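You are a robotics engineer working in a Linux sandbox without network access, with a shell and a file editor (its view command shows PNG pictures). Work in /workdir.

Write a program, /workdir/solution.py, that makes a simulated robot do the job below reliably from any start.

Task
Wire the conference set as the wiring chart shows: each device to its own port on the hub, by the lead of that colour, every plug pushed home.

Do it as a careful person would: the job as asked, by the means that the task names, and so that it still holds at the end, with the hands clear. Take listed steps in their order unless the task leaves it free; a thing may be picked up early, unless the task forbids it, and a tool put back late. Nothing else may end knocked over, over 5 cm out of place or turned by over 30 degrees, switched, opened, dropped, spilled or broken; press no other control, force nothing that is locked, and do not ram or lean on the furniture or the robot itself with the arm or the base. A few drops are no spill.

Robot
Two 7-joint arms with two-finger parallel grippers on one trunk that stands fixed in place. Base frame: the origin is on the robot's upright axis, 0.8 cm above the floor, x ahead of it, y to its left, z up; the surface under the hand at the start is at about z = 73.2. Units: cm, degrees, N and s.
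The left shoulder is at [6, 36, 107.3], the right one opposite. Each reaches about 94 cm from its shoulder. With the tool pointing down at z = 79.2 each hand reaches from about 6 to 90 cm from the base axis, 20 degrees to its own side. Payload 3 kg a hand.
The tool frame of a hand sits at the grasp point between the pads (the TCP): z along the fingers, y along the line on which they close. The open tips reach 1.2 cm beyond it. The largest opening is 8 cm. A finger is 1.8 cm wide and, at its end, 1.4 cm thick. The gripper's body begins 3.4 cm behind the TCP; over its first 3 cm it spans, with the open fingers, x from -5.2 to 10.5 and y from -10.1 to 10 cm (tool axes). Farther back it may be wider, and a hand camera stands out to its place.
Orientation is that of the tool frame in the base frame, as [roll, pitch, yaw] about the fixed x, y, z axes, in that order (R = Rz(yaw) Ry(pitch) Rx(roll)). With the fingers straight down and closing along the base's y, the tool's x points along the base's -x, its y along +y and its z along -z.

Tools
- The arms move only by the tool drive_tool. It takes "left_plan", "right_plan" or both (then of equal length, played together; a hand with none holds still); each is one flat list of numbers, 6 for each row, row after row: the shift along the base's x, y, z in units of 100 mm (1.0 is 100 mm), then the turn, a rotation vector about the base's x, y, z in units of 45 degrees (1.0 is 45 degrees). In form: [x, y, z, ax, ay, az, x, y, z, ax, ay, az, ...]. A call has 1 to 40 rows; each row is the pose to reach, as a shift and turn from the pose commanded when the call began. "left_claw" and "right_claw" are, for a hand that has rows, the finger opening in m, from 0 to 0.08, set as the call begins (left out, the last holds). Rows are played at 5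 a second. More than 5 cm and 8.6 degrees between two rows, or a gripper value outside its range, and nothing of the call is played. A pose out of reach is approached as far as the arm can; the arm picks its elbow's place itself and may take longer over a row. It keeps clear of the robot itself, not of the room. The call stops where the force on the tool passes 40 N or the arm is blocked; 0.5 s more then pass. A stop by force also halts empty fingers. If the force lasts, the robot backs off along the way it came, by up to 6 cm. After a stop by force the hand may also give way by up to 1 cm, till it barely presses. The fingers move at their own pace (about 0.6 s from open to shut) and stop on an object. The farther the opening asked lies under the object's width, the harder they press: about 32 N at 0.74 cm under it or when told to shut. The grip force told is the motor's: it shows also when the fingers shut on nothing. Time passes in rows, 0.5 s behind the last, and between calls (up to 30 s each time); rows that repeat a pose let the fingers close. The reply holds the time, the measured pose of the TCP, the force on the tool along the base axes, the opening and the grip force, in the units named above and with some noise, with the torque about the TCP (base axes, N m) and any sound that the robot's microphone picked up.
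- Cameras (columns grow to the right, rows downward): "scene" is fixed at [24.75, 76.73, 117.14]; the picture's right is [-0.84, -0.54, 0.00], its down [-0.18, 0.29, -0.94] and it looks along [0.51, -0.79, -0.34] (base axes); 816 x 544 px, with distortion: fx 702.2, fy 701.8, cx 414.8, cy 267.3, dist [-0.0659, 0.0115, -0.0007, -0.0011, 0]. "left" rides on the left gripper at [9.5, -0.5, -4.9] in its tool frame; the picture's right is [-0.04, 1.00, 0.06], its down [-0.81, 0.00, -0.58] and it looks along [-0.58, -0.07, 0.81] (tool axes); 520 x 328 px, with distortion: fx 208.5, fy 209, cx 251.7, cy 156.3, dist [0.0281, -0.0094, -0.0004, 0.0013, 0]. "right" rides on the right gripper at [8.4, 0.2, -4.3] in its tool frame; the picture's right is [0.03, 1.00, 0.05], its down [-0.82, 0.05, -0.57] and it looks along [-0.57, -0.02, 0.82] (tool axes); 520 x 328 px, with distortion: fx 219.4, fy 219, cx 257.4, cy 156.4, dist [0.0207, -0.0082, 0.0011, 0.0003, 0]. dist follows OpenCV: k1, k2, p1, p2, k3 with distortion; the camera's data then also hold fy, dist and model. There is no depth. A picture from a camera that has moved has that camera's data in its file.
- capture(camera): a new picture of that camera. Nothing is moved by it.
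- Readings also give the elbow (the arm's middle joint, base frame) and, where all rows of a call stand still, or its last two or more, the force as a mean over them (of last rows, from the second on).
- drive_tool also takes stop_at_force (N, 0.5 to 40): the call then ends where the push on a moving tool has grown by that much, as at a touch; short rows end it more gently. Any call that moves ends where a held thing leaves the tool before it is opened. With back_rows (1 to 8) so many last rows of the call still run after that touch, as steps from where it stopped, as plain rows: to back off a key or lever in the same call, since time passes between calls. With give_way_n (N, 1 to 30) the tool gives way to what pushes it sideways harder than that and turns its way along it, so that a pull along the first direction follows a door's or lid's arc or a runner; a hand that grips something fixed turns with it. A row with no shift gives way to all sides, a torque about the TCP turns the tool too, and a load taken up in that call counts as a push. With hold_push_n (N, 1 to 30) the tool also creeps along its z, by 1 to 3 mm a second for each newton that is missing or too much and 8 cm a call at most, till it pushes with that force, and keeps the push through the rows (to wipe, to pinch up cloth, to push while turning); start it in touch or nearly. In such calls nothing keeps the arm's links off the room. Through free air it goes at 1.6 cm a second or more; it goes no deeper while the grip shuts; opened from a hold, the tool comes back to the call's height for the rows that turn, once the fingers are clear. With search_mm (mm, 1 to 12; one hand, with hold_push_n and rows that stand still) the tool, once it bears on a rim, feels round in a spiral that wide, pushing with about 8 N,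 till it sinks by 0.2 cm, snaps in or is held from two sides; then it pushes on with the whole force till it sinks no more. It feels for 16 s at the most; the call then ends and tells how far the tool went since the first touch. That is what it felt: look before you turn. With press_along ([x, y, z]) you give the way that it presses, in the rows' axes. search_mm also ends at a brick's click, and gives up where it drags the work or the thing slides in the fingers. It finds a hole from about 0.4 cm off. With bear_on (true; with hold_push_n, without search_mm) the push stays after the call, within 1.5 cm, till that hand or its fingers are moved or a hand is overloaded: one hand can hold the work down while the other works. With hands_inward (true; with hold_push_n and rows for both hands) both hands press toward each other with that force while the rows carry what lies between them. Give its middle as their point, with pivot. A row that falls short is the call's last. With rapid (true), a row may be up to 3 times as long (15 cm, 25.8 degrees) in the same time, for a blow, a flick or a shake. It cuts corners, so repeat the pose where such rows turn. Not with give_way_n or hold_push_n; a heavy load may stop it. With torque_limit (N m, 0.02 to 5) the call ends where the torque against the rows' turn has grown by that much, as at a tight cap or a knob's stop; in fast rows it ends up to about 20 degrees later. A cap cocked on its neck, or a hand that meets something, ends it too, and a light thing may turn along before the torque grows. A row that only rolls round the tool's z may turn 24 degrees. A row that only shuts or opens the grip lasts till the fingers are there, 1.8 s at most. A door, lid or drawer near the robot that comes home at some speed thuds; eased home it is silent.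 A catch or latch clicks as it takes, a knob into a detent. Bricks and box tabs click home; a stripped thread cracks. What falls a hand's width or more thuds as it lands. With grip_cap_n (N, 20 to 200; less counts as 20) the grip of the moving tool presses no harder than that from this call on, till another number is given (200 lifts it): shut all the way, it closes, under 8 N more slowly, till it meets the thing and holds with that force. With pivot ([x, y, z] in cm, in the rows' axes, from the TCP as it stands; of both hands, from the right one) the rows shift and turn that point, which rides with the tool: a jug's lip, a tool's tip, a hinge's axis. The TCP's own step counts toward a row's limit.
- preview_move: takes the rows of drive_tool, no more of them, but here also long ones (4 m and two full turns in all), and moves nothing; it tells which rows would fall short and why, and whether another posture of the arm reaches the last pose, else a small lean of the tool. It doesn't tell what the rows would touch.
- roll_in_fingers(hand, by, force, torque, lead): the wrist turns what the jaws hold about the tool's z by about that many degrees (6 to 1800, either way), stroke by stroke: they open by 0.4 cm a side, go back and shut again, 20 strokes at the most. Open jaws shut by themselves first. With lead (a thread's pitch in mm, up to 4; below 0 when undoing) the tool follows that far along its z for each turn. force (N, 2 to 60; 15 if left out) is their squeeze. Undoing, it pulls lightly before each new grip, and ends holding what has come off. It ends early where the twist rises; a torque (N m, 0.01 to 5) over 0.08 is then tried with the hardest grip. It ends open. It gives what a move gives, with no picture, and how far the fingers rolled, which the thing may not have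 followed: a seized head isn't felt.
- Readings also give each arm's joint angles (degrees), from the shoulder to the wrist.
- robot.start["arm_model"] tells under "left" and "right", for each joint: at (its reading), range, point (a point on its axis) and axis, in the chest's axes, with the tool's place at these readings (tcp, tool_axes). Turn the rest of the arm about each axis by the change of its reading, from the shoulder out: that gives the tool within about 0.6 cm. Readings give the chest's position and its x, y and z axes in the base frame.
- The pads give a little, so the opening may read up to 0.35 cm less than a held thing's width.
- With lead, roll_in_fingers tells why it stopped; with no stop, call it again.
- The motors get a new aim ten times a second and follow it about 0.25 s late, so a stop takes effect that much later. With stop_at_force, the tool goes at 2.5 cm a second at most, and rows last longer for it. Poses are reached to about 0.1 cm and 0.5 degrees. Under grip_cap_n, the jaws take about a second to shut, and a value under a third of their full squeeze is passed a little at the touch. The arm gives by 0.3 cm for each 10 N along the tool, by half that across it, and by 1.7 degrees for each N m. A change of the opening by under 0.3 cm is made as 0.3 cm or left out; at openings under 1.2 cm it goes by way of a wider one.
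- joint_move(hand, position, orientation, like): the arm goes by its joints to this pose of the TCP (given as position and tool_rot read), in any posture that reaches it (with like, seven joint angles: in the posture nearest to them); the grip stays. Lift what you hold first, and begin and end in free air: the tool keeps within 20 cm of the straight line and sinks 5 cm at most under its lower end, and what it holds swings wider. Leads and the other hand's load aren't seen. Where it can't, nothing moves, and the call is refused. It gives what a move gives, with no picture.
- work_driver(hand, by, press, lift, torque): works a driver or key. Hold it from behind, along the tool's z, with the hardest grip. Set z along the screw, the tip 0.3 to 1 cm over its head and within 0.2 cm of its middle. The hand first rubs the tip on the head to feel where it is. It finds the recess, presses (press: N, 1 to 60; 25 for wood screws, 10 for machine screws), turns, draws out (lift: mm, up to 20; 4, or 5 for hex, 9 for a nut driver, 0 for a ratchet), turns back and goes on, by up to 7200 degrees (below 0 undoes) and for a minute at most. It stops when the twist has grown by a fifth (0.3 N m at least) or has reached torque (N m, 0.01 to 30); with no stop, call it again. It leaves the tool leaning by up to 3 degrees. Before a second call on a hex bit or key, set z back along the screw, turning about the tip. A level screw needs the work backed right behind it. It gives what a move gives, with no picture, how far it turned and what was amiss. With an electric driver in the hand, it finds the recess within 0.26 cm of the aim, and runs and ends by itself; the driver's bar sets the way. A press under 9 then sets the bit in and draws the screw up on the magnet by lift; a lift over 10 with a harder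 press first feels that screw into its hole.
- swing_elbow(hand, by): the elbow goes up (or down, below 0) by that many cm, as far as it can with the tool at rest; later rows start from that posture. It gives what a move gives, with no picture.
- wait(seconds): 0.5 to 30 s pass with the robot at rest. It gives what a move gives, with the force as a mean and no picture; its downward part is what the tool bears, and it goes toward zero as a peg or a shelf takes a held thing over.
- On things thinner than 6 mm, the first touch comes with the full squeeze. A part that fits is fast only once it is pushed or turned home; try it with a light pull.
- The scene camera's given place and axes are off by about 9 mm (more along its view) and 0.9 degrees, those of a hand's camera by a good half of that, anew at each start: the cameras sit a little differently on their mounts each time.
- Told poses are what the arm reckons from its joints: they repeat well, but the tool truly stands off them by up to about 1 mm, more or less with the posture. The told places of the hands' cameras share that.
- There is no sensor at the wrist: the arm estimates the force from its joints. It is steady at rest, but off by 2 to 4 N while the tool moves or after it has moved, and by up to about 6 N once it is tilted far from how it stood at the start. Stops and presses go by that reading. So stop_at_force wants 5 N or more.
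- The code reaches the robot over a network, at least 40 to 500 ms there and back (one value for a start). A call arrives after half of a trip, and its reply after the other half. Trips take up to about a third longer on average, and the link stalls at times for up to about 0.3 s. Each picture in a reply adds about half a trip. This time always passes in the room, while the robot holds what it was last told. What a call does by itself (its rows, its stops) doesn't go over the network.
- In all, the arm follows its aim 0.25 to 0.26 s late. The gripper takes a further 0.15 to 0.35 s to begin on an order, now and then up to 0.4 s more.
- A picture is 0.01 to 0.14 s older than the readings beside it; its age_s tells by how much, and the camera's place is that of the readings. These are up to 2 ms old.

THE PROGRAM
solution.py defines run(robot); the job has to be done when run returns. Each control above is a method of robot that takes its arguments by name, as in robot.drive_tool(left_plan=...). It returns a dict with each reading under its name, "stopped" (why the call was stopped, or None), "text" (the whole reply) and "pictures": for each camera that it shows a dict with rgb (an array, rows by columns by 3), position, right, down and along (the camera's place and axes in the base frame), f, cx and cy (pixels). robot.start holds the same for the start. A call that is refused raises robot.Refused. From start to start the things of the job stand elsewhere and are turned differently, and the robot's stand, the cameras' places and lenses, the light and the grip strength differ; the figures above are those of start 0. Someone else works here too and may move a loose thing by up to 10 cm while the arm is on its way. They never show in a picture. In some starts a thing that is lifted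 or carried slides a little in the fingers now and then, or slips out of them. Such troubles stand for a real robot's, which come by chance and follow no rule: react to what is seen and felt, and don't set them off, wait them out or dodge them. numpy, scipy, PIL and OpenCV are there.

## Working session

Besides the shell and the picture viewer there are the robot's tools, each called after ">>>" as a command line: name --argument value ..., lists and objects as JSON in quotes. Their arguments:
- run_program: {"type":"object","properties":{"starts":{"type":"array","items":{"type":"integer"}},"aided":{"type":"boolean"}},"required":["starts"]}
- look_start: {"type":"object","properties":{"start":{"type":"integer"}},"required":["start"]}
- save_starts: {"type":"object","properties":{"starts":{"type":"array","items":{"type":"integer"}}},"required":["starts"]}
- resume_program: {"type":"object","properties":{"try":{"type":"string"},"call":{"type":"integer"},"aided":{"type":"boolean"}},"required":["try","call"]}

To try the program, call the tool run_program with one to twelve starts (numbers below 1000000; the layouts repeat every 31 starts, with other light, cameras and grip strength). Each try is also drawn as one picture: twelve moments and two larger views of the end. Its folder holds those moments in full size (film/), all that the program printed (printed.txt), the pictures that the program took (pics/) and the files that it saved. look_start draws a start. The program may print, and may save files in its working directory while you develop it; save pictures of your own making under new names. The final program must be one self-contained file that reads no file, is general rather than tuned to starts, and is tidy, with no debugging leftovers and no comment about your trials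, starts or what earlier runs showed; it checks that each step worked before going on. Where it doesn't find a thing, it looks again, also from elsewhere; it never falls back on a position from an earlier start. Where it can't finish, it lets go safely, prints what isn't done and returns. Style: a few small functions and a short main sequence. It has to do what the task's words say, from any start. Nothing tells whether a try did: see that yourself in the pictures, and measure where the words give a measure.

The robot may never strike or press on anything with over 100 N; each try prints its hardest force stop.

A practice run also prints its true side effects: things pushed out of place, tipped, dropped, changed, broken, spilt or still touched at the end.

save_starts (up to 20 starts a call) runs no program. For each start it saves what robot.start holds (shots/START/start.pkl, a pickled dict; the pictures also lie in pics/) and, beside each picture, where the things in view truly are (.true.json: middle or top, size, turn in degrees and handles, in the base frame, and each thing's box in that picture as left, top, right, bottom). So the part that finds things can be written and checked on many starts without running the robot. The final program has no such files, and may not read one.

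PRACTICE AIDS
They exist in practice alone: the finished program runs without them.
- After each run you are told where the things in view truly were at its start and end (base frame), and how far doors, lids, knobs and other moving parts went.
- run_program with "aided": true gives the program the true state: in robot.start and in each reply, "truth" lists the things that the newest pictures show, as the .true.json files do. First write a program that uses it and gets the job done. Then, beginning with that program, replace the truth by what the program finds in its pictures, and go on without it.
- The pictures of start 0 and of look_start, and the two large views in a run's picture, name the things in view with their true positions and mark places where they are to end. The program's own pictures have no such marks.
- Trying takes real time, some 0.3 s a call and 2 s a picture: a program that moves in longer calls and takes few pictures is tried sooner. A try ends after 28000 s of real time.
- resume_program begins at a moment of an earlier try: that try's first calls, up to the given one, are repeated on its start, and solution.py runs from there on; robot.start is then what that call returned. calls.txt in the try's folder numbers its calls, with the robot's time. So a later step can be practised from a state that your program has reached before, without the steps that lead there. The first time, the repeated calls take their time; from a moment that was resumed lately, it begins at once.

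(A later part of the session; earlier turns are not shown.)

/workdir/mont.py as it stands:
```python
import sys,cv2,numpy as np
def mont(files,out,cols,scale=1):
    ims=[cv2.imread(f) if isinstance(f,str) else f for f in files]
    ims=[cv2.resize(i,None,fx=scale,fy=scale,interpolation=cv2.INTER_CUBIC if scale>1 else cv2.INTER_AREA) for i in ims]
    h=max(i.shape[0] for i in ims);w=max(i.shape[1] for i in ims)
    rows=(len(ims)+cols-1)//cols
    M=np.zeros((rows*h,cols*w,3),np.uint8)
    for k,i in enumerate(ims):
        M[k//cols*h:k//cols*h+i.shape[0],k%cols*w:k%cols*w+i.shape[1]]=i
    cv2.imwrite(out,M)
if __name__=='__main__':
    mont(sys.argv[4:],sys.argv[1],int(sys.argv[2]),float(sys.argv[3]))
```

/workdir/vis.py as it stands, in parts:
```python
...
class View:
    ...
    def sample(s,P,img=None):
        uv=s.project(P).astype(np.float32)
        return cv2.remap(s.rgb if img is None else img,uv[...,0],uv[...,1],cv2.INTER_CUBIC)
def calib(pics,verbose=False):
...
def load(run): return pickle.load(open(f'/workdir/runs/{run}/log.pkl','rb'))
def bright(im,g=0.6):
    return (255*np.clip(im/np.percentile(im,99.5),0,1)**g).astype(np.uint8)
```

>>> run_program --starts '[1,2,3,5,7,11,14,17,20,21,22,29]' --aided true

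```text
start 1: the program ran to its end; ended at 57 s after 53 calls; force stops 0; side effects: none; picture: runs/007_start1/film.png
truly, at the start (base frame, cm): yellow lead middle [77.9, -14.1, 74.0]; yellow plug middle [72.6, 2.9, 74.4], turned 13.0 degrees; yellow plug middle [80.6, -31.4, 74.4], turned -167.0 degrees; black lead middle [61.0, 32.2, 74.0]; black plug middle [58.1, 49.6, 74.3], turned 2.0 degrees; black plug middle [59.6, 14.7, 74.3], turned -178.0 degrees; red lead middle [70.3, 28.7, 74.0]; red plug middle [67.1, 46.0, 74.3], turned 4.0 degrees; red plug middle [69.4, 11.1, 74.3], turned -176.0 degrees; blue lead middle [64.8, -17.8, 74.0]; blue plug middle [61.7, -0.5, 74.3], turned 3.0 degrees; blue plug middle [63.6, -35.3, 74.3], turned -177.0 degrees; speakerphone middle [85.4, -11.1, 76.7], turned -78.0 degrees; camera stand middle [88.9, -24.4, 80.9], turned -83.0 degrees; network box middle [82.1, 27.6, 76.9], turned -88.0 degrees; power unit middle [80.2, 41.3, 76.9], turned -82.0 degrees
truly, at the end (base frame, cm): yellow lead middle [77.9, -14.1, 74.0]; yellow plug middle [72.6, 2.9, 74.4], turned 13.0 degrees; yellow plug middle [80.6, -31.4, 74.4], turned -167.0 degrees; black lead middle [61.0, 32.2, 74.0]; black plug middle [58.1, 49.6, 74.3], turned 2.0 degrees; black plug middle [59.6, 14.7, 74.3], turned -178.0 degrees; red lead middle [70.3, 28.7, 74.0]; red plug middle [67.1, 46.0, 74.3], turned 4.0 degrees; red plug middle [69.4, 11.1, 74.3], turned -176.0 degrees; blue lead middle [64.8, -17.8, 74.0]; blue plug middle [61.7, -0.5, 74.3], turned 3.0 degrees; blue plug middle [63.6, -35.3, 74.3], turned -177.0 degrees; power unit middle [80.2, 41.3, 76.9], turned -82.0 degrees; camera stand middle [88.9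, -24.4, 80.9], turned -83.0 degrees; speakerphone middle [85.4, -11.1, 76.7], turned -78.0 degrees; network box middle [82.1, 27.6, 76.9], turned -88.0 degrees
['speakerphone', 'camera stand', 'network box', 'power unit', 'conference hub']

start 2: the program ran to its end; ended at 51 s after 53 calls; force stops 0; side effects: none; picture: runs/007_start2/film.png
truly, at the start (base frame, cm): yellow lead middle [65.7, -4.7, 73.5]; yellow plug middle [58.2, 11.3, 73.8], turned 12.0 degrees; yellow plug middle [70.8, -21.3, 73.8], turned -158.0 degrees; black lead middle [59.4, 39.2, 73.4]; black plug middle [52.4, 55.4, 73.8], turned 17.0 degrees; black plug middle [62.4, 21.9, 73.8], turned -163.0 degrees; red lead middle [68.6, 38.8, 73.4]; red plug middle [66.0, 56.2, 73.7], turned 2.0 degrees; red plug middle [67.1, 21.3, 73.7], turned -178.0 degrees; blue lead middle [68.3, -3.2, 73.4]; blue plug middle [71.9, 14.0, 73.7], turned -15.0 degrees; blue plug middle [61.5, -19.8, 73.7], turned 175.0 degrees; network box middle [79.0, 37.2, 76.3], turned -95.0 degrees; camera stand middle [84.3, -15.2, 80.4], turned -81.0 degrees; power unit middle [79.8, 49.8, 76.3], turned -91.0 degrees; speakerphone middle [84.0, -2.6, 76.2], turned -86.0 degrees
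truly, at the end (base frame, cm): yellow lead middle [65.7, -4.7, 73.5]; yellow plug middle [58.2, 11.3, 73.8], turned 12.0 degrees; yellow plug middle [70.8, -21.3, 73.8], turned -158.0 degrees; black lead middle [59.4, 39.2, 73.4]; black plug middle [52.4, 55.4, 73.8], turned 17.0 degrees; black plug middle [62.4, 21.9, 73.8], turned -163.0 degrees; red lead middle [68.6, 38.8, 73.4]; red plug middle [66.0, 56.2, 73.7], turned 2.0 degrees; red plug middle [67.1, 21.3, 73.7], turned -178.0 degrees; blue lead middle [68.3, -3.2, 73.4]; blue plug middle [71.9, 14.0, 73.7], turned -15.0 degrees; blue plug middle [61.5, -19.8, 73.7], turned 175.0 degrees; camera stand middle [84.3, -15.2, 80.4], turned -81.0 degrees; power unit middle [79.8, 49.8, 76.3], turned -91.0 degrees; network box middle [79.0, 37.2, 76.3], turned -95.0 degrees; speakerphone middle [84.0, -2.6, 76.2], turned -86.0 degrees
['network box', 'camera stand', 'power unit', 'speakerphone', 'conference hub']

start 3: the program ran to its end; ended at 42 s after 53 calls; force stops 0; side effects: none; picture: runs/007_start3/film.png
truly, at the start (base frame, cm): yellow lead middle [68.7, -25.7, 74.7]; yellow plug middle [69.5, -7.9, 75.1], turned -9.0 degrees; yellow plug middle [63.8, -42.7, 75.1], turned 171.0 degrees; black lead middle [65.2, 19.0, 74.7]; black plug middle [60.9, 36.7, 75.0], turned 2.0 degrees; black plug middle [65.6, 1.3, 75.0], turned -179.0 degrees; red lead middle [63.5, 19.5, 74.8]; red plug middle [67.8, 36.2, 75.0], turned -13.0 degrees; red plug middle [55.6, 3.7, 75.0], turned 166.0 degrees; blue lead middle [60.1, -22.8, 74.7]; blue plug middle [58.2, -5.2, 75.0], turned -1.0 degrees; blue plug middle [57.6, -40.1, 75.0], turned 179.0 degrees; power unit middle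 [79.4, 30.2, 77.5], turned -87.0 degrees; network box middle [80.0, 17.9, 77.5], turned -89.0 degrees; camera stand middle [78.4, -34.8, 81.6], turned -91.0 degrees; speakerphone middle [80.2, -22.1, 77.4], turned -89.0 degrees
truly, at the end (base frame, cm): yellow lead middle [68.7, -25.7, 74.7]; yellow plug middle [69.5, -7.9, 75.1], turned -9.0 degrees; yellow plug middle [63.8, -42.7, 75.1], turned 171.0 degrees; black lead middle [65.2, 19.0, 74.7]; black plug middle [60.9, 36.7, 75.0], turned 2.0 degrees; black plug middle [65.6, 1.3, 75.0], turned -179.0 degrees; red lead middle [63.5, 19.5, 74.8]; red plug middle [67.8, 36.2, 75.0], turned -13.0 degrees; red plug middle [55.6, 3.7, 75.0], turned 166.0 degrees; blue lead middle [60.1, -22.8, 74.7]; blue plug middle [58.2, -5.2, 75.0], turned -1.0 degrees; blue plug middle [57.6, -40.1, 75.0], turned 179.0 degrees; camera stand middle [78.4, -34.8, 81.6], turned -91.0 degrees; power unit middle [79.4, 30.2, 77.5], turned -87.0 degrees; network box middle [80.0, 17.9, 77.5], turned -89.0 degrees; speakerphone middle [80.2, -22.1, 77.4], turned -89.0 degrees
['power unit', 'network box', 'camera stand', 'speakerphone', 'conference hub']

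start 5: the program ran to its end; ended at 52 s after 53 calls; force stops 0; side effects: none; picture: runs/007_start5/film.png
truly, at the start (base frame, cm): yellow lead middle [78.9, -11.0, 74.0]; yellow plug middle [73.6, 5.7, 74.4], turned 15.0 degrees; yellow plug middle [82.5, -28.5, 74.4], turned -165.0 degrees; black lead middle [65.1, 31.2, 74.0]; black plug middle [62.1, 48.4, 74.3], turned 4.0 degrees; black plug middle [64.8, 13.6, 74.3], turned -176.0 degrees; red lead middle [70.0, 43.8, 74.0]; red plug middle [73.7, 61.3, 74.3], turned -8.0 degrees; red plug middle [69.1, 26.7, 74.3], turned 172.0 degrees; blue lead middle [74.2, -10.5, 74.0]; blue plug middle [66.3, 5.2, 74.3], turned 20.0 degrees; blue plug middle [78.3, -27.6, 74.3], turned -160.0 degrees; power unit middle [77.4, 51.0, 76.8], turned -79.0 degrees; camera stand middle [88.3, -17.0, 80.9], turned -90.0 degrees; network box middle [80.2, 38.1, 76.8], turned -70.0 degrees; speakerphone middle [87.7, -2.7, 76.7], turned -82.0 degrees
truly, at the end (base frame, cm): yellow lead middle [78.9, -11.0, 74.0]; yellow plug middle [73.6, 5.7, 74.4], turned 15.0 degrees; yellow plug middle [82.5, -28.5, 74.4], turned -165.0 degrees; black lead middle [65.1, 31.2, 74.0]; black plug middle [62.1, 48.4, 74.3], turned 4.0 degrees; black plug middle [64.8, 13.6, 74.3], turned -176.0 degrees; red lead middle [70.0, 43.8, 74.0]; red plug middle [69.1, 26.7, 74.3], turned 172.0 degrees; blue lead middle [74.2, -10.5, 74.0]; blue plug middle [66.3, 5.2, 74.3], turned 20.0 degrees; blue plug middle [78.3, -27.6, 74.3], turned -160.0 degrees; camera stand middle [88.3, -17.0, 80.9], turned -90.0 degrees; power unit middle [77.4, 51.0, 76.8], turned -79.0 degrees; network box middle [80.2, 38.1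, 76.8], turned -70.0 degrees; speakerphone middle [87.7, -2.7, 76.7], turned -82.0 degrees
['power unit', 'camera stand', 'network box', 'speakerphone', 'conference hub']
SHORT left [62.88 46.38 90.7 ] 3.2919192489299665 None
SHORT right [70.1   2.98 90.7 ] 5.278891287253262 None

start 7: the program ran to its end; ended at 60 s after 53 calls; force stops 0; side effects: none; picture: runs/007_start7/film.png
truly, at the start (base frame, cm): yellow lead middle [71.4, -28.1, 73.4]; yellow plug middle [69.8, -10.3, 73.8], turned -1.0 degrees; yellow plug middle [68.9, -45.6, 73.8], turned 179.0 degrees; black lead middle [70.8, 12.4, 73.6]; black plug middle [72.0, 29.9, 73.8], turned -12.0 degrees; black plug middle [65.6, -4.4, 73.8], turned 170.0 degrees; red lead middle [75.6, 18.7, 73.6]; red plug middle [75.0, 36.3, 73.7], turned -4.0 degrees; red plug middle [72.2, 1.5, 73.7], turned 175.0 degrees; blue lead middle [66.4, -37.3, 73.4]; blue plug middle [65.2, -20.3, 73.7], turned 7.0 degrees; blue plug middle [69.6, -54.9, 73.7], turned -173.0 degrees; camera stand middle [78.3, -41.9, 80.4], turned -95.0 degrees; speakerphone middle [80.5, -26.8, 76.2], turned -99.0 degrees; power unit middle [86.5, 23.2, 76.3], turned -99.0 degrees; network box middle [88.0, 11.6, 76.3], turned -100.0 degrees
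truly, at the end (base frame, cm): yellow lead middle [71.4, -28.1, 73.4]; yellow plug middle [69.8, -10.3, 73.8], turned -1.0 degrees; yellow plug middle [68.9, -45.6, 73.8], turned 179.0 degrees; black lead middle [70.8, 12.4, 73.6]; black plug middle [72.0, 29.9, 73.8], turned -12.0 degrees; black plug middle [65.6, -4.4, 73.8], turned 170.0 degrees; red lead middle [75.6, 18.7, 73.6]; red plug middle [75.0, 36.3, 73.7], turned -4.0 degrees; red plug middle [72.2, 1.5, 73.7], turned 175.0 degrees; blue lead middle [66.4, -37.3, 73.4]; blue plug middle [65.2, -20.3, 73.7], turned 7.0 degrees; blue plug middle [69.6, -54.9, 73.7], turned -173.0 degrees; power unit middle [86.5, 23.2, 76.3], turned -99.0 degrees; camera stand middle [78.3, -41.9, 80.4], turned -95.0 degrees; speakerphone middle [80.5, -26.8, 76.2], turned -99.0 degrees; network box middle [88.0, 11.6, 76.3], turned -100.0 degrees
['camera stand', 'speakerphone', 'power unit', 'network box', 'conference hub']

start 11: the program ran to its end; ended at 43 s after 53 calls; force stops 0; side effects: none; picture: runs/007_start11/film.png
truly, at the start (base frame, cm): yellow lead middle [64.0, -26.8, 74.0]; yellow plug middle [65.8, -9.5, 74.4], turned -11.0 degrees; yellow plug middle [57.5, -42.9, 74.4], turned 163.0 degrees; black lead middle [74.0, 27.0, 74.0]; black plug middle [80.0, 43.1, 74.4], turned -24.0 degrees; black plug middle [65.6, 11.9, 74.4], turned 164.0 degrees; red lead middle [73.8, 15.5, 74.0]; red plug middle [76.2, 32.6, 74.3], turned -13.0 degrees; red plug middle [67.4, -0.5, 74.3], turned 165.0 degrees; blue lead middle [69.7, -17.3, 74.0]; blue plug middle [73.3, 0.0, 74.3], turned -24.0 degrees; blue plug middle [62.3, -33.2, 74.3], turned 160.0 degrees; camera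 stand middle [73.2, -39.8, 81.0], turned -87.0 degrees; speakerphone middle [77.1, -26.3, 76.8], turned -103.0 degrees; conference hub middle [81.2, -7.0, 77.1], turned -100.0 degrees
truly, at the end (base frame, cm): yellow lead middle [64.0, -26.8, 74.0]; yellow plug middle [65.8, -9.5, 74.4], turned -11.0 degrees; yellow plug middle [57.5, -42.9, 74.4], turned 163.0 degrees; black lead middle [74.0, 27.0, 74.0]; black plug middle [80.0, 43.1, 74.4], turned -24.0 degrees; black plug middle [65.6, 11.9, 74.4], turned 164.0 degrees; red lead middle [73.8, 15.5, 74.0]; red plug middle [76.2, 32.6, 74.3], turned -13.0 degrees; red plug middle [67.4, -0.5, 74.3], turned 165.0 degrees; blue lead middle [69.7, -17.3, 74.0]; blue plug middle [73.3, 0.0, 74.3], turned -24.0 degrees; blue plug middle [62.3, -33.2, 74.3], turned 160.0 degrees; camera stand middle [73.2, -39.8, 81.0], turned -87.0 degrees; power unit middle [88.6, 27.4, 76.9], turned -104.0 degrees; network box middle [83.3, 12.9, 76.9], turned -102.0 degrees; speakerphone middle [77.1, -26.3, 76.8], turned -103.0 degrees
['camera stand', 'speakerphone', 'conference hub', 'network box']

start 14: the program ran to its end; ended at 61 s after 53 calls; force stops 0; side effects: none; picture: runs/007_start14/film.png
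truly, at the start (base frame, cm): yellow lead middle [67.9, -32.6, 74.8]; yellow plug middle [69.9, -14.9, 75.2], turned -13.0 degrees; yellow plug middle [61.8, -49.2, 75.2], turned 167.0 degrees; black lead middle [65.8, 15.5, 74.8]; black plug middle [66.8, 33.1, 75.1], turned -10.0 degrees; black plug middle [60.8, -1.3, 75.1], turned 170.0 degrees; red lead middle [75.2, 17.1, 74.8]; red plug middle [78.5, 34.4, 75.1], turned -18.0 degrees; red plug middle [68.0, 1.1, 75.1], turned 162.0 degrees; blue lead middle [58.5, -28.6, 74.8]; blue plug middle [61.1, -11.2, 75.1], turned -15.0 degrees; blue plug middle [51.9, -44.8, 75.1], turned 165.0 degrees; power unit middle [88.4, 23.5, 77.6], turned -97.0 degrees; camera stand middle [74.1, -46.6, 81.7], turned -111.0 degrees; network box middle [85.2, 8.3, 77.6], turned -108.0 degrees; speakerphone middle [78.2, -31.2, 77.5], turned -102.0 degrees
truly, at the end (base frame, cm): yellow lead middle [67.9, -32.6, 74.8]; yellow plug middle [69.9, -14.9, 75.2], turned -13.0 degrees; yellow plug middle [61.8, -49.2, 75.2], turned 167.0 degrees; black lead middle [65.8, 15.5, 74.8]; black plug middle [66.8, 33.1, 75.1], turned -10.0 degrees; black plug middle [60.8, -1.3, 75.1], turned 170.0 degrees; red lead middle [75.2, 17.1, 74.8]; red plug middle [78.5, 34.4, 75.1], turned -18.0 degrees; red plug middle [68.0, 1.1, 75.1], turned 162.0 degrees; blue lead middle [58.5, -28.6, 74.8]; blue plug middle [61.1, -11.2, 75.1], turned -15.0 degrees; blue plug middle [51.9, -44.8, 75.1], turned 165.0 degrees; camera stand middle [74.1, -46.6, 81.7], turned -111.0 degrees; power unit middle [88.4, 23.5, 77.6], turned -97.0 degrees; network box middle [85.2, 8.3, 77.6], turned -108.0 degrees; speakerphone middle [78.2, -31.2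, 77.5], turned -102.0 degrees
['power unit', 'camera stand', 'network box', 'speakerphone', 'conference hub']

start 17: the program ran to its end; ended at 49 s after 53 calls; force stops 0; side effects: none; picture: runs/007_start17/film.png
truly, at the start (base frame, cm): yellow lead middle [63.9, 5.7, 73.8]; yellow plug middle [55.4, 21.4, 74.2], turned 22.0 degrees; yellow plug middle [68.5, -11.4, 74.2], turned -158.0 degrees; black lead middle [61.1, 51.0, 74.0]; black plug middle [66.8, 67.9, 74.2], turned -7.0 degrees; black plug middle [62.5, 33.2, 74.2], turned 173.0 degrees; red lead middle [59.5, 39.0, 73.8]; red plug middle [50.9, 54.3, 74.1], turned 23.0 degrees; red plug middle [64.4, 22.2, 74.1], turned -157.0 degrees; blue lead middle [64.4, -4.6, 74.0]; blue plug middle [61.2, 12.7, 74.3], turned 5.0 degrees; blue plug middle [62.9, -22.1, 74.1], turned -177.0 degrees; network box middle [76.4, 40.9, 76.7], turned -86.0 degrees; power unit middle [74.4, 59.3, 76.7], turned -89.0 degrees
truly, at the end (base frame, cm): yellow lead middle [63.9, 5.7, 73.8]; yellow plug middle [55.4, 21.4, 74.2], turned 22.0 degrees; yellow plug middle [68.5, -11.4, 74.2], turned -158.0 degrees; black lead middle [61.1, 51.0, 74.0]; black plug middle [66.8, 67.9, 74.2], turned -7.0 degrees; black plug middle [62.5, 33.2, 74.2], turned 173.0 degrees; red lead middle [59.5, 39.0, 73.8]; red plug middle [50.9, 54.3, 74.1], turned 23.0 degrees; red plug middle [64.4, 22.2, 74.1], turned -157.0 degrees; blue lead middle [64.4, -4.6, 74.0]; blue plug middle [61.2, 12.7, 74.3], turned 5.0 degrees; blue plug middle [62.9, -22.1, 74.1], turned -177.0 degrees; camera stand middle [80.9, -13.0, 80.8], turned -85.0 degrees; power unit middle [74.4, 59.3, 76.7], turned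 -89.0 degrees; speakerphone middle [80.2, 1.5, 76.6], turned -88.0 degrees; network box middle [76.4, 40.9, 76.7], turned -86.0 degrees
['network box', 'power unit', 'speakerphone', 'conference hub', 'camera stand']

start 20: the program ran to its end; ended at 47 s after 53 calls; force stops 0; side effects: none; picture: runs/007_start20/film.png
truly, at the start (base frame, cm): yellow lead middle [69.6, -38.3, 74.2]; yellow plug middle [70.3, -20.5, 74.5], turned -7.0 degrees; yellow plug middle [66.3, -55.6, 74.5], turned 173.0 degrees; black lead middle [67.7, 16.0, 74.2]; black plug middle [69.6, 33.5, 74.5], turned -13.0 degrees; black plug middle [61.7, -0.5, 74.5], turned 167.0 degrees; red lead middle [78.5, 10.9, 74.1]; red plug middle [79.8, 28.5, 74.4], turned -11.0 degrees; red plug middle [73.2, -5.8, 74.4], turned 169.0 degrees; blue lead middle [66.4, -24.2, 74.1]; blue plug middle [69.5, -6.8, 74.4], turned -12.0 degrees; blue plug middle [62.2, -41.0, 74.4], turned 168.0 degrees; camera stand middle [76.9, -44.8, 81.1], turned -87.0 degrees; speakerphone middle [81.0, -31.7, 76.9], turned -101.0 degrees; network box middle [87.2, 8.6, 77.0], turned -107.0 degrees
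truly, at the end (base frame, cm): yellow lead middle [69.6, -38.3, 74.2]; yellow plug middle [70.3, -20.5, 74.5], turned -7.0 degrees; yellow plug middle [66.3, -55.6, 74.5], turned 173.0 degrees; black lead middle [67.7, 16.0, 74.2]; black plug middle [69.6, 33.5, 74.5], turned -13.0 degrees; black plug middle [61.7, -0.5, 74.5], turned 167.0 degrees; red lead middle [78.5, 10.9, 74.1]; red plug middle [79.8, 28.5, 74.4], turned -11.0 degrees; red plug middle [73.2, -5.8, 74.4], turned 169.0 degrees; blue lead middle [66.4, -24.2, 74.1]; blue plug middle [69.5, -6.8, 74.4], turned -12.0 degrees; blue plug middle [62.2, -41.0, 74.4], turned 168.0 degrees; camera stand middle [76.9, -44.8, 81.1], turned -87.0 degrees; power unit middle [89.5, 22.5, 77.0], turned -85.0 degrees; network box middle [87.2, 8.6, 77.0], turned -107.0 degrees; speakerphone middle [81.0, -31.7, 76.9], turned -101.0 degrees
['camera stand', 'speakerphone', 'network box', 'conference hub']

start 21: the program ran to its end; ended at 63 s after 53 calls; force stops 0; side effects: none; picture: runs/007_start21/film.png
truly, at the start (base frame, cm): yellow lead middle [73.4, 7.6, 73.6]; yellow plug middle [68.2, 24.6, 74.0], turned 10.0 degrees; yellow plug middle [74.4, -10.1, 74.0], turned -170.0 degrees; black lead middle [56.6, 44.3, 73.6]; black plug middle [46.3, 58.6, 73.9], turned 29.0 degrees; black plug middle [63.2, 28.0, 73.9], turned -151.0 degrees; red lead middle [64.3, 50.1, 73.6]; red plug middle [58.4, 66.7, 73.9], turned 13.0 degrees; red plug middle [66.1, 32.7, 73.9], turned -167.0 degrees; blue lead middle [69.4, 2.8, 73.6]; blue plug middle [64.9, 19.8, 73.9], turned 8.0 degrees; blue plug middle [69.8, -14.8, 73.9], turned -172.0 degrees; speakerphone middle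 [82.5, 11.4, 76.3], turned -75.0 degrees; camera stand middle [85.9, -1.6, 80.5], turned -82.0 degrees; conference hub middle [76.5, 31.2, 76.6], turned -77.0 degrees
truly, at the end (base frame, cm): yellow lead middle [73.4, 7.6, 73.6]; yellow plug middle [68.2, 24.6, 74.0], turned 10.0 degrees; yellow plug middle [74.4, -10.1, 74.0], turned -170.0 degrees; black lead middle [56.6, 44.3, 73.6]; black plug middle [46.3, 58.6, 73.9], turned 29.0 degrees; black plug middle [63.2, 28.0, 73.9], turned -151.0 degrees; red lead middle [64.3, 50.1, 73.6]; red plug middle [58.4, 66.7, 73.9], turned 13.0 degrees; red plug middle [66.1, 32.7, 73.9], turned -167.0 degrees; blue lead middle [69.4, 2.8, 73.6]; blue plug middle [64.9, 19.8, 73.9], turned 8.0 degrees; blue plug middle [69.8, -14.8, 73.9], turned -172.0 degrees; camera stand middle [85.9, -1.6, 80.5], turned -82.0 degrees; power unit middle [71.6, 64.0, 76.4], turned -67.0 degrees; network box middle [73.1, 50.8, 76.4], turned -71.0 degrees; speakerphone middle [82.5, 11.4, 76.3], turned -75.0 degrees
['speakerphone', 'camera stand', 'conference hub', 'network box', 'power unit']
SHORT left [52.93 58.72 90.3 ] 3.3411448891031874 None
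SHORT right [62.53 15.78 90.3 ] 6.378628093873291 None

start 22: the program ran to its end; ended at 54 s after 53 calls; force stops 0; side effects: none; picture: runs/007_start22/film.png
truly, at the start (base frame, cm): yellow lead middle [72.6, -14.2, 75.1]; yellow plug middle [69.0, 3.3, 75.4], turned 5.0 degrees; yellow plug middle [72.0, -31.9, 75.4], turned -175.0 degrees; black lead middle [57.2, 20.7, 75.1]; black plug middle [54.0, 38.0, 75.4], turned 4.0 degrees; black plug middle [56.3, 3.2, 75.4], turned -176.0 degrees; red lead middle [68.0, 28.8, 75.0]; red plug middle [64.6, 46.0, 75.3], turned 4.0 degrees; red plug middle [67.2, 11.2, 75.3], turned -176.0 degrees; blue lead middle [66.5, -15.7, 75.0]; blue plug middle [62.3, 1.4, 75.3], turned 7.0 degrees; blue plug middle [66.4, -33.3, 75.3], turned -173.0 degrees; camera stand middle [85.7, -24.8, 82.0], turned -113.0 degrees; speakerphone middle [85.8, -10.0, 77.8], turned -85.0 degrees; conference hub middle [81.6, 9.7, 78.1], turned -94.0 degrees
truly, at the end (base frame, cm): yellow lead middle [72.6, -14.2, 75.1]; yellow plug middle [69.0, 3.3, 75.4], turned 5.0 degrees; yellow plug middle [72.0, -31.9, 75.4], turned -175.0 degrees; black lead middle [57.2, 20.7, 75.1]; black plug middle [54.0, 38.0, 75.4], turned 4.0 degrees; black plug middle [56.3, 3.2, 75.4], turned -176.0 degrees; red lead middle [68.0, 28.8, 75.0]; red plug middle [64.6, 46.0, 75.3], turned 4.0 degrees; red plug middle [67.2, 11.2, 75.3], turned -176.0 degrees; blue lead middle [66.5, -15.7, 75.0]; blue plug middle [62.3, 1.4, 75.3], turned 7.0 degrees; blue plug middle [66.4, -33.3, 75.3], turned -173.0 degrees; camera stand middle [85.7, -24.8, 82.0], turned -113.0 degrees; power unit middle [79.3, 43.5, 77.9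], turned -100.0 degrees; network box middle [82.3, 30.3, 77.9], turned -85.0 degrees; speakerphone middle [85.8, -10.0, 77.8], turned -85.0 degrees
['camera stand', 'speakerphone', 'conference hub', 'power unit', 'network box']

start 29: the program ran to its end; ended at 51 s after 53 calls; force stops 0; side effects: none; picture: runs/007_start29/film.png
truly, at the start (base frame, cm): yellow lead middle [60.1, -20.5, 74.7]; yellow plug middle [68.0, -4.2, 75.0], turned -14.0 degrees; yellow plug middle [59.7, -38.5, 75.0], turned 166.0 degrees; black lead middle [67.6, 23.0, 74.6]; black plug middle [60.6, 39.1, 75.0], turned 17.0 degrees; black plug middle [70.6, 5.6, 75.0], turned -163.0 degrees; red lead middle [75.9, 30.9, 74.9]; red plug middle [84.1, 45.7, 74.9], turned -17.0 degrees; red plug middle [73.7, 12.4, 74.9], turned 163.0 degrees; blue lead middle [73.3, -29.1, 74.6]; blue plug middle [67.9, -12.5, 74.9], turned 12.0 degrees; blue plug middle [74.9, -46.7, 74.9], turned -166.0 degrees; camera stand middle [83.7, -32.5, 81.6], turned -100.0 degrees
truly, at the end (base frame, cm): yellow lead middle [60.1, -20.5, 74.7]; yellow plug middle [68.0, -4.2, 75.0], turned -14.0 degrees; yellow plug middle [59.7, -38.5, 75.0], turned 166.0 degrees; black lead middle [67.6, 23.0, 74.6]; black plug middle [60.6, 39.1, 75.0], turned 17.0 degrees; black plug middle [70.6, 5.6, 75.0], turned -163.0 degrees; red lead middle [75.9, 30.9, 74.9]; red plug middle [73.7, 12.4, 74.9], turned 163.0 degrees; blue lead middle [73.3, -29.1, 74.6]; blue plug middle [67.9, -12.5, 74.9], turned 12.0 degrees; blue plug middle [74.9, -46.7, 74.9], turned -166.0 degrees; camera stand middle [83.7, -32.5, 81.6], turned -100.0 degrees; power unit middle [81.9, 35.7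, 77.5], turned -89.0 degrees; network box middle [83.6, 22.7, 77.5], turned -92.0 degrees; speakerphone middle [84.1, -17.4, 77.4], turned -90.0 degrees
['camera stand', 'power unit', 'speakerphone', 'network box', 'conference hub']
```

```bash
cd /workdir; cat > t3.py <<'E'
from vis import *
from mont import mont
S=[1,2,3,5,7,11,14,17,20,21,22,29]; FIX={}; ims=[]
for s in S:
    L=load(f'007_start{s}'); st=L[0][2]; FIX[s]={}
    for h in ('left','right'):
        print(s,h[0],end=' ')
        fix=FIX[s][h]=calib([r['pictures'][h] for t,c,r in L if t=='start' or (c==h and t=='cal')],1)
        R=Ro.from_euler('xyz',st[h+'_tool_rot'],degrees=True).as_matrix();p=np.array(st[h+'_position']); v0=View(st['pictures'][h],fix)
        r=[r for t,c,r in L if c==h and t=='fing'][0]
        y,z=np.meshgrid(np.arange(-3,3,.02),np.arange(-2,2,.02))
        im=bright(v0.sample(np.stack([0*y+.9,y,z],-1)@R.T+p,r['pictures'][h]['rgb']))[...,::-1].copy()
        for yy in (-r['gap']/2,r['gap']/2): im[::4,int(round(150+yy*50))]=(0,0,255)
        im[160,::4]=(0,0,255); im[100,::4]=(0,0,255)
        ims.append(im)
pickle.dump(FIX,open('tmp/fix.pkl','wb')); mont(ims,'tmp/a.png',6)
E
python3 t3.py | cut -c1-80
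```

```text
1 l 1940 878 rms 0.281 [-0.234 -0.203  0.492 -0.105  0.062  0.06 ] sd [0.026 0.0
1 r 1253 464 rms 0.307 [-0.66   0.138  0.953  0.273  0.502  0.592] sd [0.045 0.0
2 l 1206 494 rms 0.295 [-0.242 -0.104 -0.015 -0.113  0.103 -0.19 ] sd [0.017 0.0
2 r 1809 801 rms 0.316 [ 0.543 -0.769  1.142  0.064  0.245  0.095] sd [0.017 0.0
3 l 1433 606 rms 0.365 [ 0.097  0.013 -0.339 -0.22   0.603 -0.193] sd [0.044 0.0
3 r 1944 782 rms 0.344 [ 0.066 -0.41   0.12  -0.329  0.157 -0.295] sd [0.032 0.0
5 l 1478 641 rms 0.328 [-0.435  0.173 -0.452 -0.014 -0.412  0.267] sd [0.039 0.0
5 r 1632 598 rms 0.483 [ 0.024  0.131  0.624 -0.147  0.066 -0.373] sd [0.059 0.0
7 l 2029 1043 rms 0.349 [-0.35  -0.463 -1.312 -0.391 -0.022  0.097] sd [0.035 0.
7 r 1475 583 rms 0.372 [-0.215 -0.278  0.824 -0.152  0.582 -0.404] sd [0.041 0.0
11 l 1522 636 rms 0.339 [ 0.626 -0.432  0.763 -0.286  0.16   0.323] sd [0.022 0.
11 r 1644 658 rms 0.413 [ 0.164 -0.459 -0.03   0.001 -0.076  0.249] sd [0.039 0.
14 l 1599 627 rms 0.305 [ 0.407 -0.314  0.357 -0.037  0.971 -0.363] sd [0.036 0.
14 r 1432 539 rms 0.325 [ 0.686  0.232  0.401 -0.449  0.078 -0.22 ] sd [0.036 0.
17 l 1306 531 rms 0.344 [ 0.32   0.303  0.254  0.04  -0.023  0.57 ] sd [0.042 0.
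17 r 1750 829 rms 0.323 [-0.022  0.346 -0.072  0.068  0.607  0.014] sd [0.019 0.
20 l 1094 497 rms 0.301 [ 0.439 -0.097 -0.256  0.471 -0.191  0.39 ] sd [0.012 0.
20 r 1564 624 rms 0.33 [ 0.686  0.002 -0.075 -0.124  0.205 -0.207] sd [0.032 0.0
21 l 1905 767 rms 0.305 [ 0.298 -0.493 -0.088  0.166 -0.461 -0.257] sd [0.023 0.
21 r 2264 873 rms 0.327 [-0.056 -0.019 -0.326  0.01  -0.222  0.53 ] sd [0.031 0.
22 l 1401 707 rms 0.288 [ 0.069 -0.176  0.483 -0.309  0.261  0.026] sd [0.03  0.
22 r 1662 592 rms 0.324 [-0.359 -0.281 -0.248 -0.611  0.234 -0.006] sd [0.029 0.
29 l 1498 674 rms 0.316 [-0.122  0.229 -0.424  0.07   0.565 -0.322] sd [0.037 0.
29 r 1595 644 rms 0.343 [-0.085  0.255  0.402 -0.921  0.288 -0.535] sd [0.044 0.
```

View /workdir/tmp/a.png

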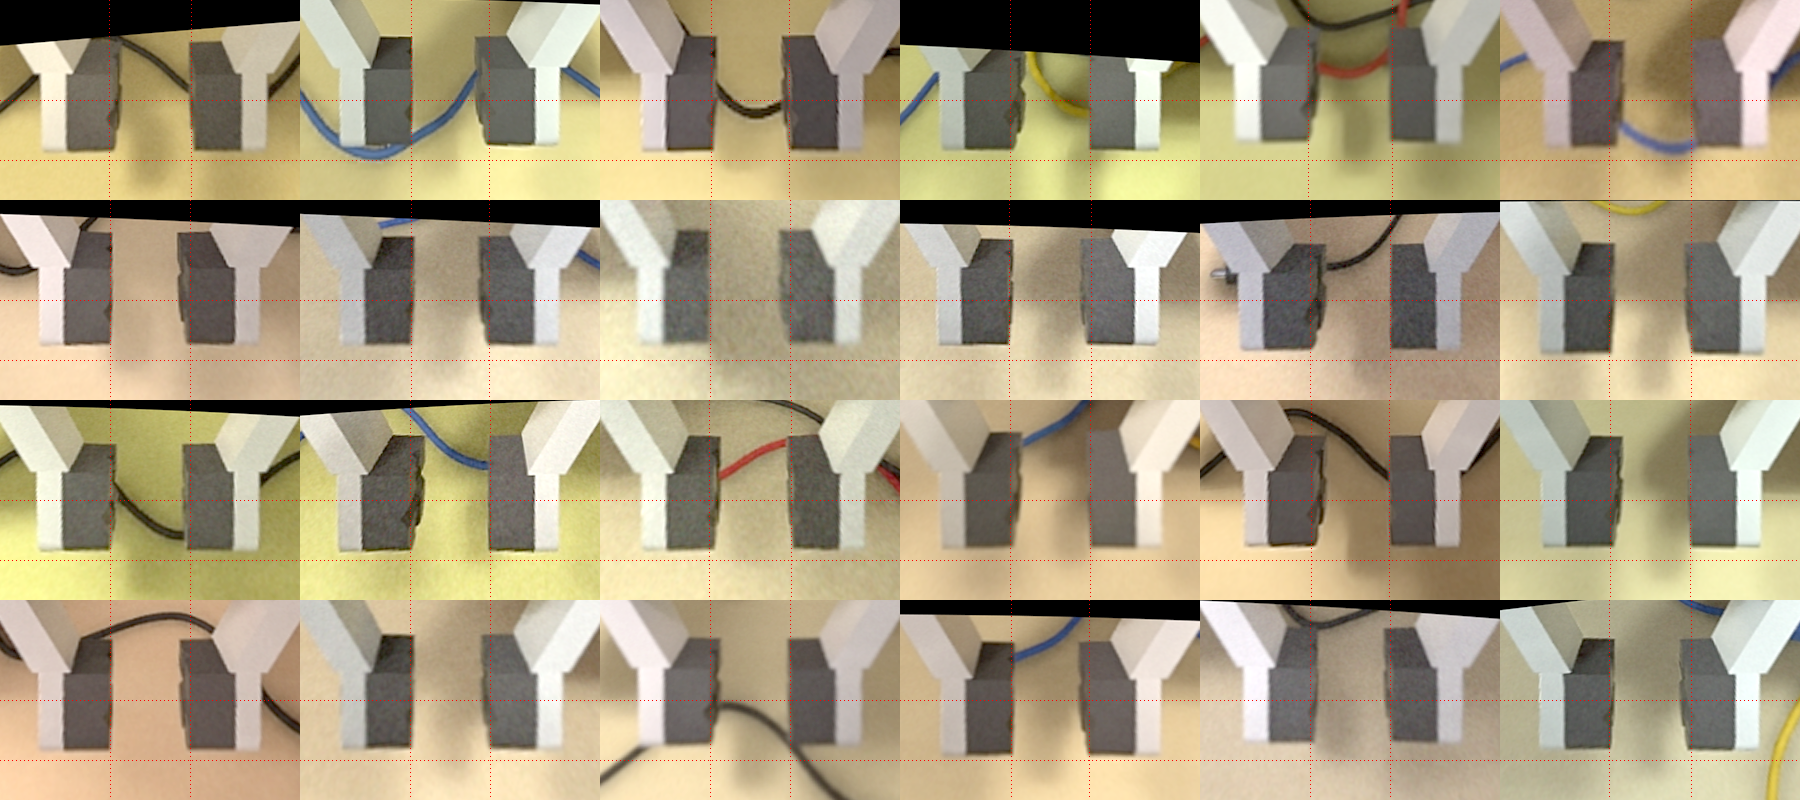

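```bash
cd /workdir; cat > t4.py <<'E'
from vis import *
from mont import mont
S=[1,2,3,5,7,11,14,17,20,21,22,29]; FIX=pickle.load(open('tmp/fix.pkl','rb')); ims=[]; im2=[]
def dirv(a): return np.array([np.cos(np.radians(a)),np.sin(np.radians(a)),0])
for s in S:
    L=load(f'007_start{s}'); BOX,PL=L[-1][2]
    P=np.array([t['centre'] for t in BOX.values()]); yaw=-np.degrees(np.arctan(np.polyfit(P[:,1],P[:,0],1)[0])); c=np.array(BOX['conference hub']['centre']); c[2]-=3.0
    u,d=np.meshgrid(np.arange(64,-64,-.2),np.arange(-2,36,.2)); G=c+u[...,None]*dirv(yaw+90)-d[...,None]*dirv(yaw)
    V=[View(r['pictures'][h],FIX[s][h]) for t,h,r in L if t=='top']
    k=np.argmin([np.linalg.norm(G-v.p,axis=-1) for v in V],0); A=np.array([v.sample(G) for v in V])
    ims.append(np.take_along_axis(A,k[None,...,None],0)[0][...,::-1])
    print(s,'row %.0f'%yaw,' '.join('%s u%.0f d%.1f y%d'%(k[:3],(np.array(t['centre'])-c)@dirv(yaw+90),(np.array(t['centre'])-c)@dirv(yaw),t['yaw']+90-yaw) for k,t in sorted(BOX.items(),key=lambda a:-a[1]['centre'][1])))
    if s in (1,3,7,22): im2+=[r['pictures'][h]['rgb'][::-1,::-1,::-1] for t,h,r in L if t=='top'][1:2]+[r['pictures'][h]['rgb'][::-1,::-1,::-1] for t,h,r in L if t in('face34','face-34','face0')][::2]
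mont(ims,'tmp/a.png',3); mont(im2,'tmp/b.png',4,.8)
E
python3 t4.py
```

```text
1 row 7 pow u33 d1.2 y1 net u19 d1.5 y-4 con u0 d0.0 y-4 spe u-20 d0.1 y5 cam u-34 d2.0 y0
2 row 3 pow u32 d0.6 y-4 net u19 d-0.9 y-8 wir u4 d19.4 y-1 con u0 d0.0 y4 spe u-21 d1.8 y0 cam u-33 d1.4 y5
3 row -1 pow u32 d-1.9 y3 net u20 d-1.2 y1 con u0 d0.0 y0 spe u-20 d-0.6 y1 cam u-33 d-2.3 y0
5 row 8 pow u34 d-2.7 y2 net u21 d-1.8 y11 wir u1 d21.1 y0 con u0 d0.0 y0 spe u-20 d-0.1 y0 cam u-35 d-1.5 y-8
7 row -8 pow u30 d0.5 y0 net u19 d3.6 y-1 con u0 d0.0 y0 spe u-20 d1.7 y0 cam u-35 d1.6 y3
11 row -12 pow u35 d0.4 y-2 net u20 d-1.9 y0 con u0 d0.0 y1 wir u3 d17.8 y1 spe u-20 d-0.2 y-1 cam u-34 d-1.3 y14
14 row -7 pow u35 d4.1 y0 net u20 d2.6 y-11 con u0 d0.0 y-12 wir u-13 d21.5 y0 spe u-20 d0.2 y-5 cam u-36 d-2.1 y-14
17 row 4 pow u38 d-2.3 y-3 net u19 d-1.7 y0 wir u2 d19.4 y7 con u0 d0.0 y0 spe u-20 d-1.0 y-2 cam u-35 d-1.4 y0
20 row -10 pow u35 d1.7 y15 net u21 d1.9 y-6 con u0 d0.0 y0 spe u-20 d2.9 y0 cam u-34 d1.1 y13
21 row 13 pow u33 d2.4 y10 net u20 d1.0 y6 con u0 d0.0 y0 spe u-21 d1.5 y2 cam u-34 d2.0 y-4
22 row 5 pow u34 d0.8 y-15 net u20 d2.6 y0 con u0 d0.0 y-9 spe u-20 d2.4 y0 cam u-35 d0.9 y-28
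29 row -0 pow u33 d-2.7 y1 net u20 d-1.0 y-1 wir u4 d23.9 y-3 con u0 d0.0 y0 spe u-20 d-0.3 y0 cam u-35 d-0.7 y-9
```

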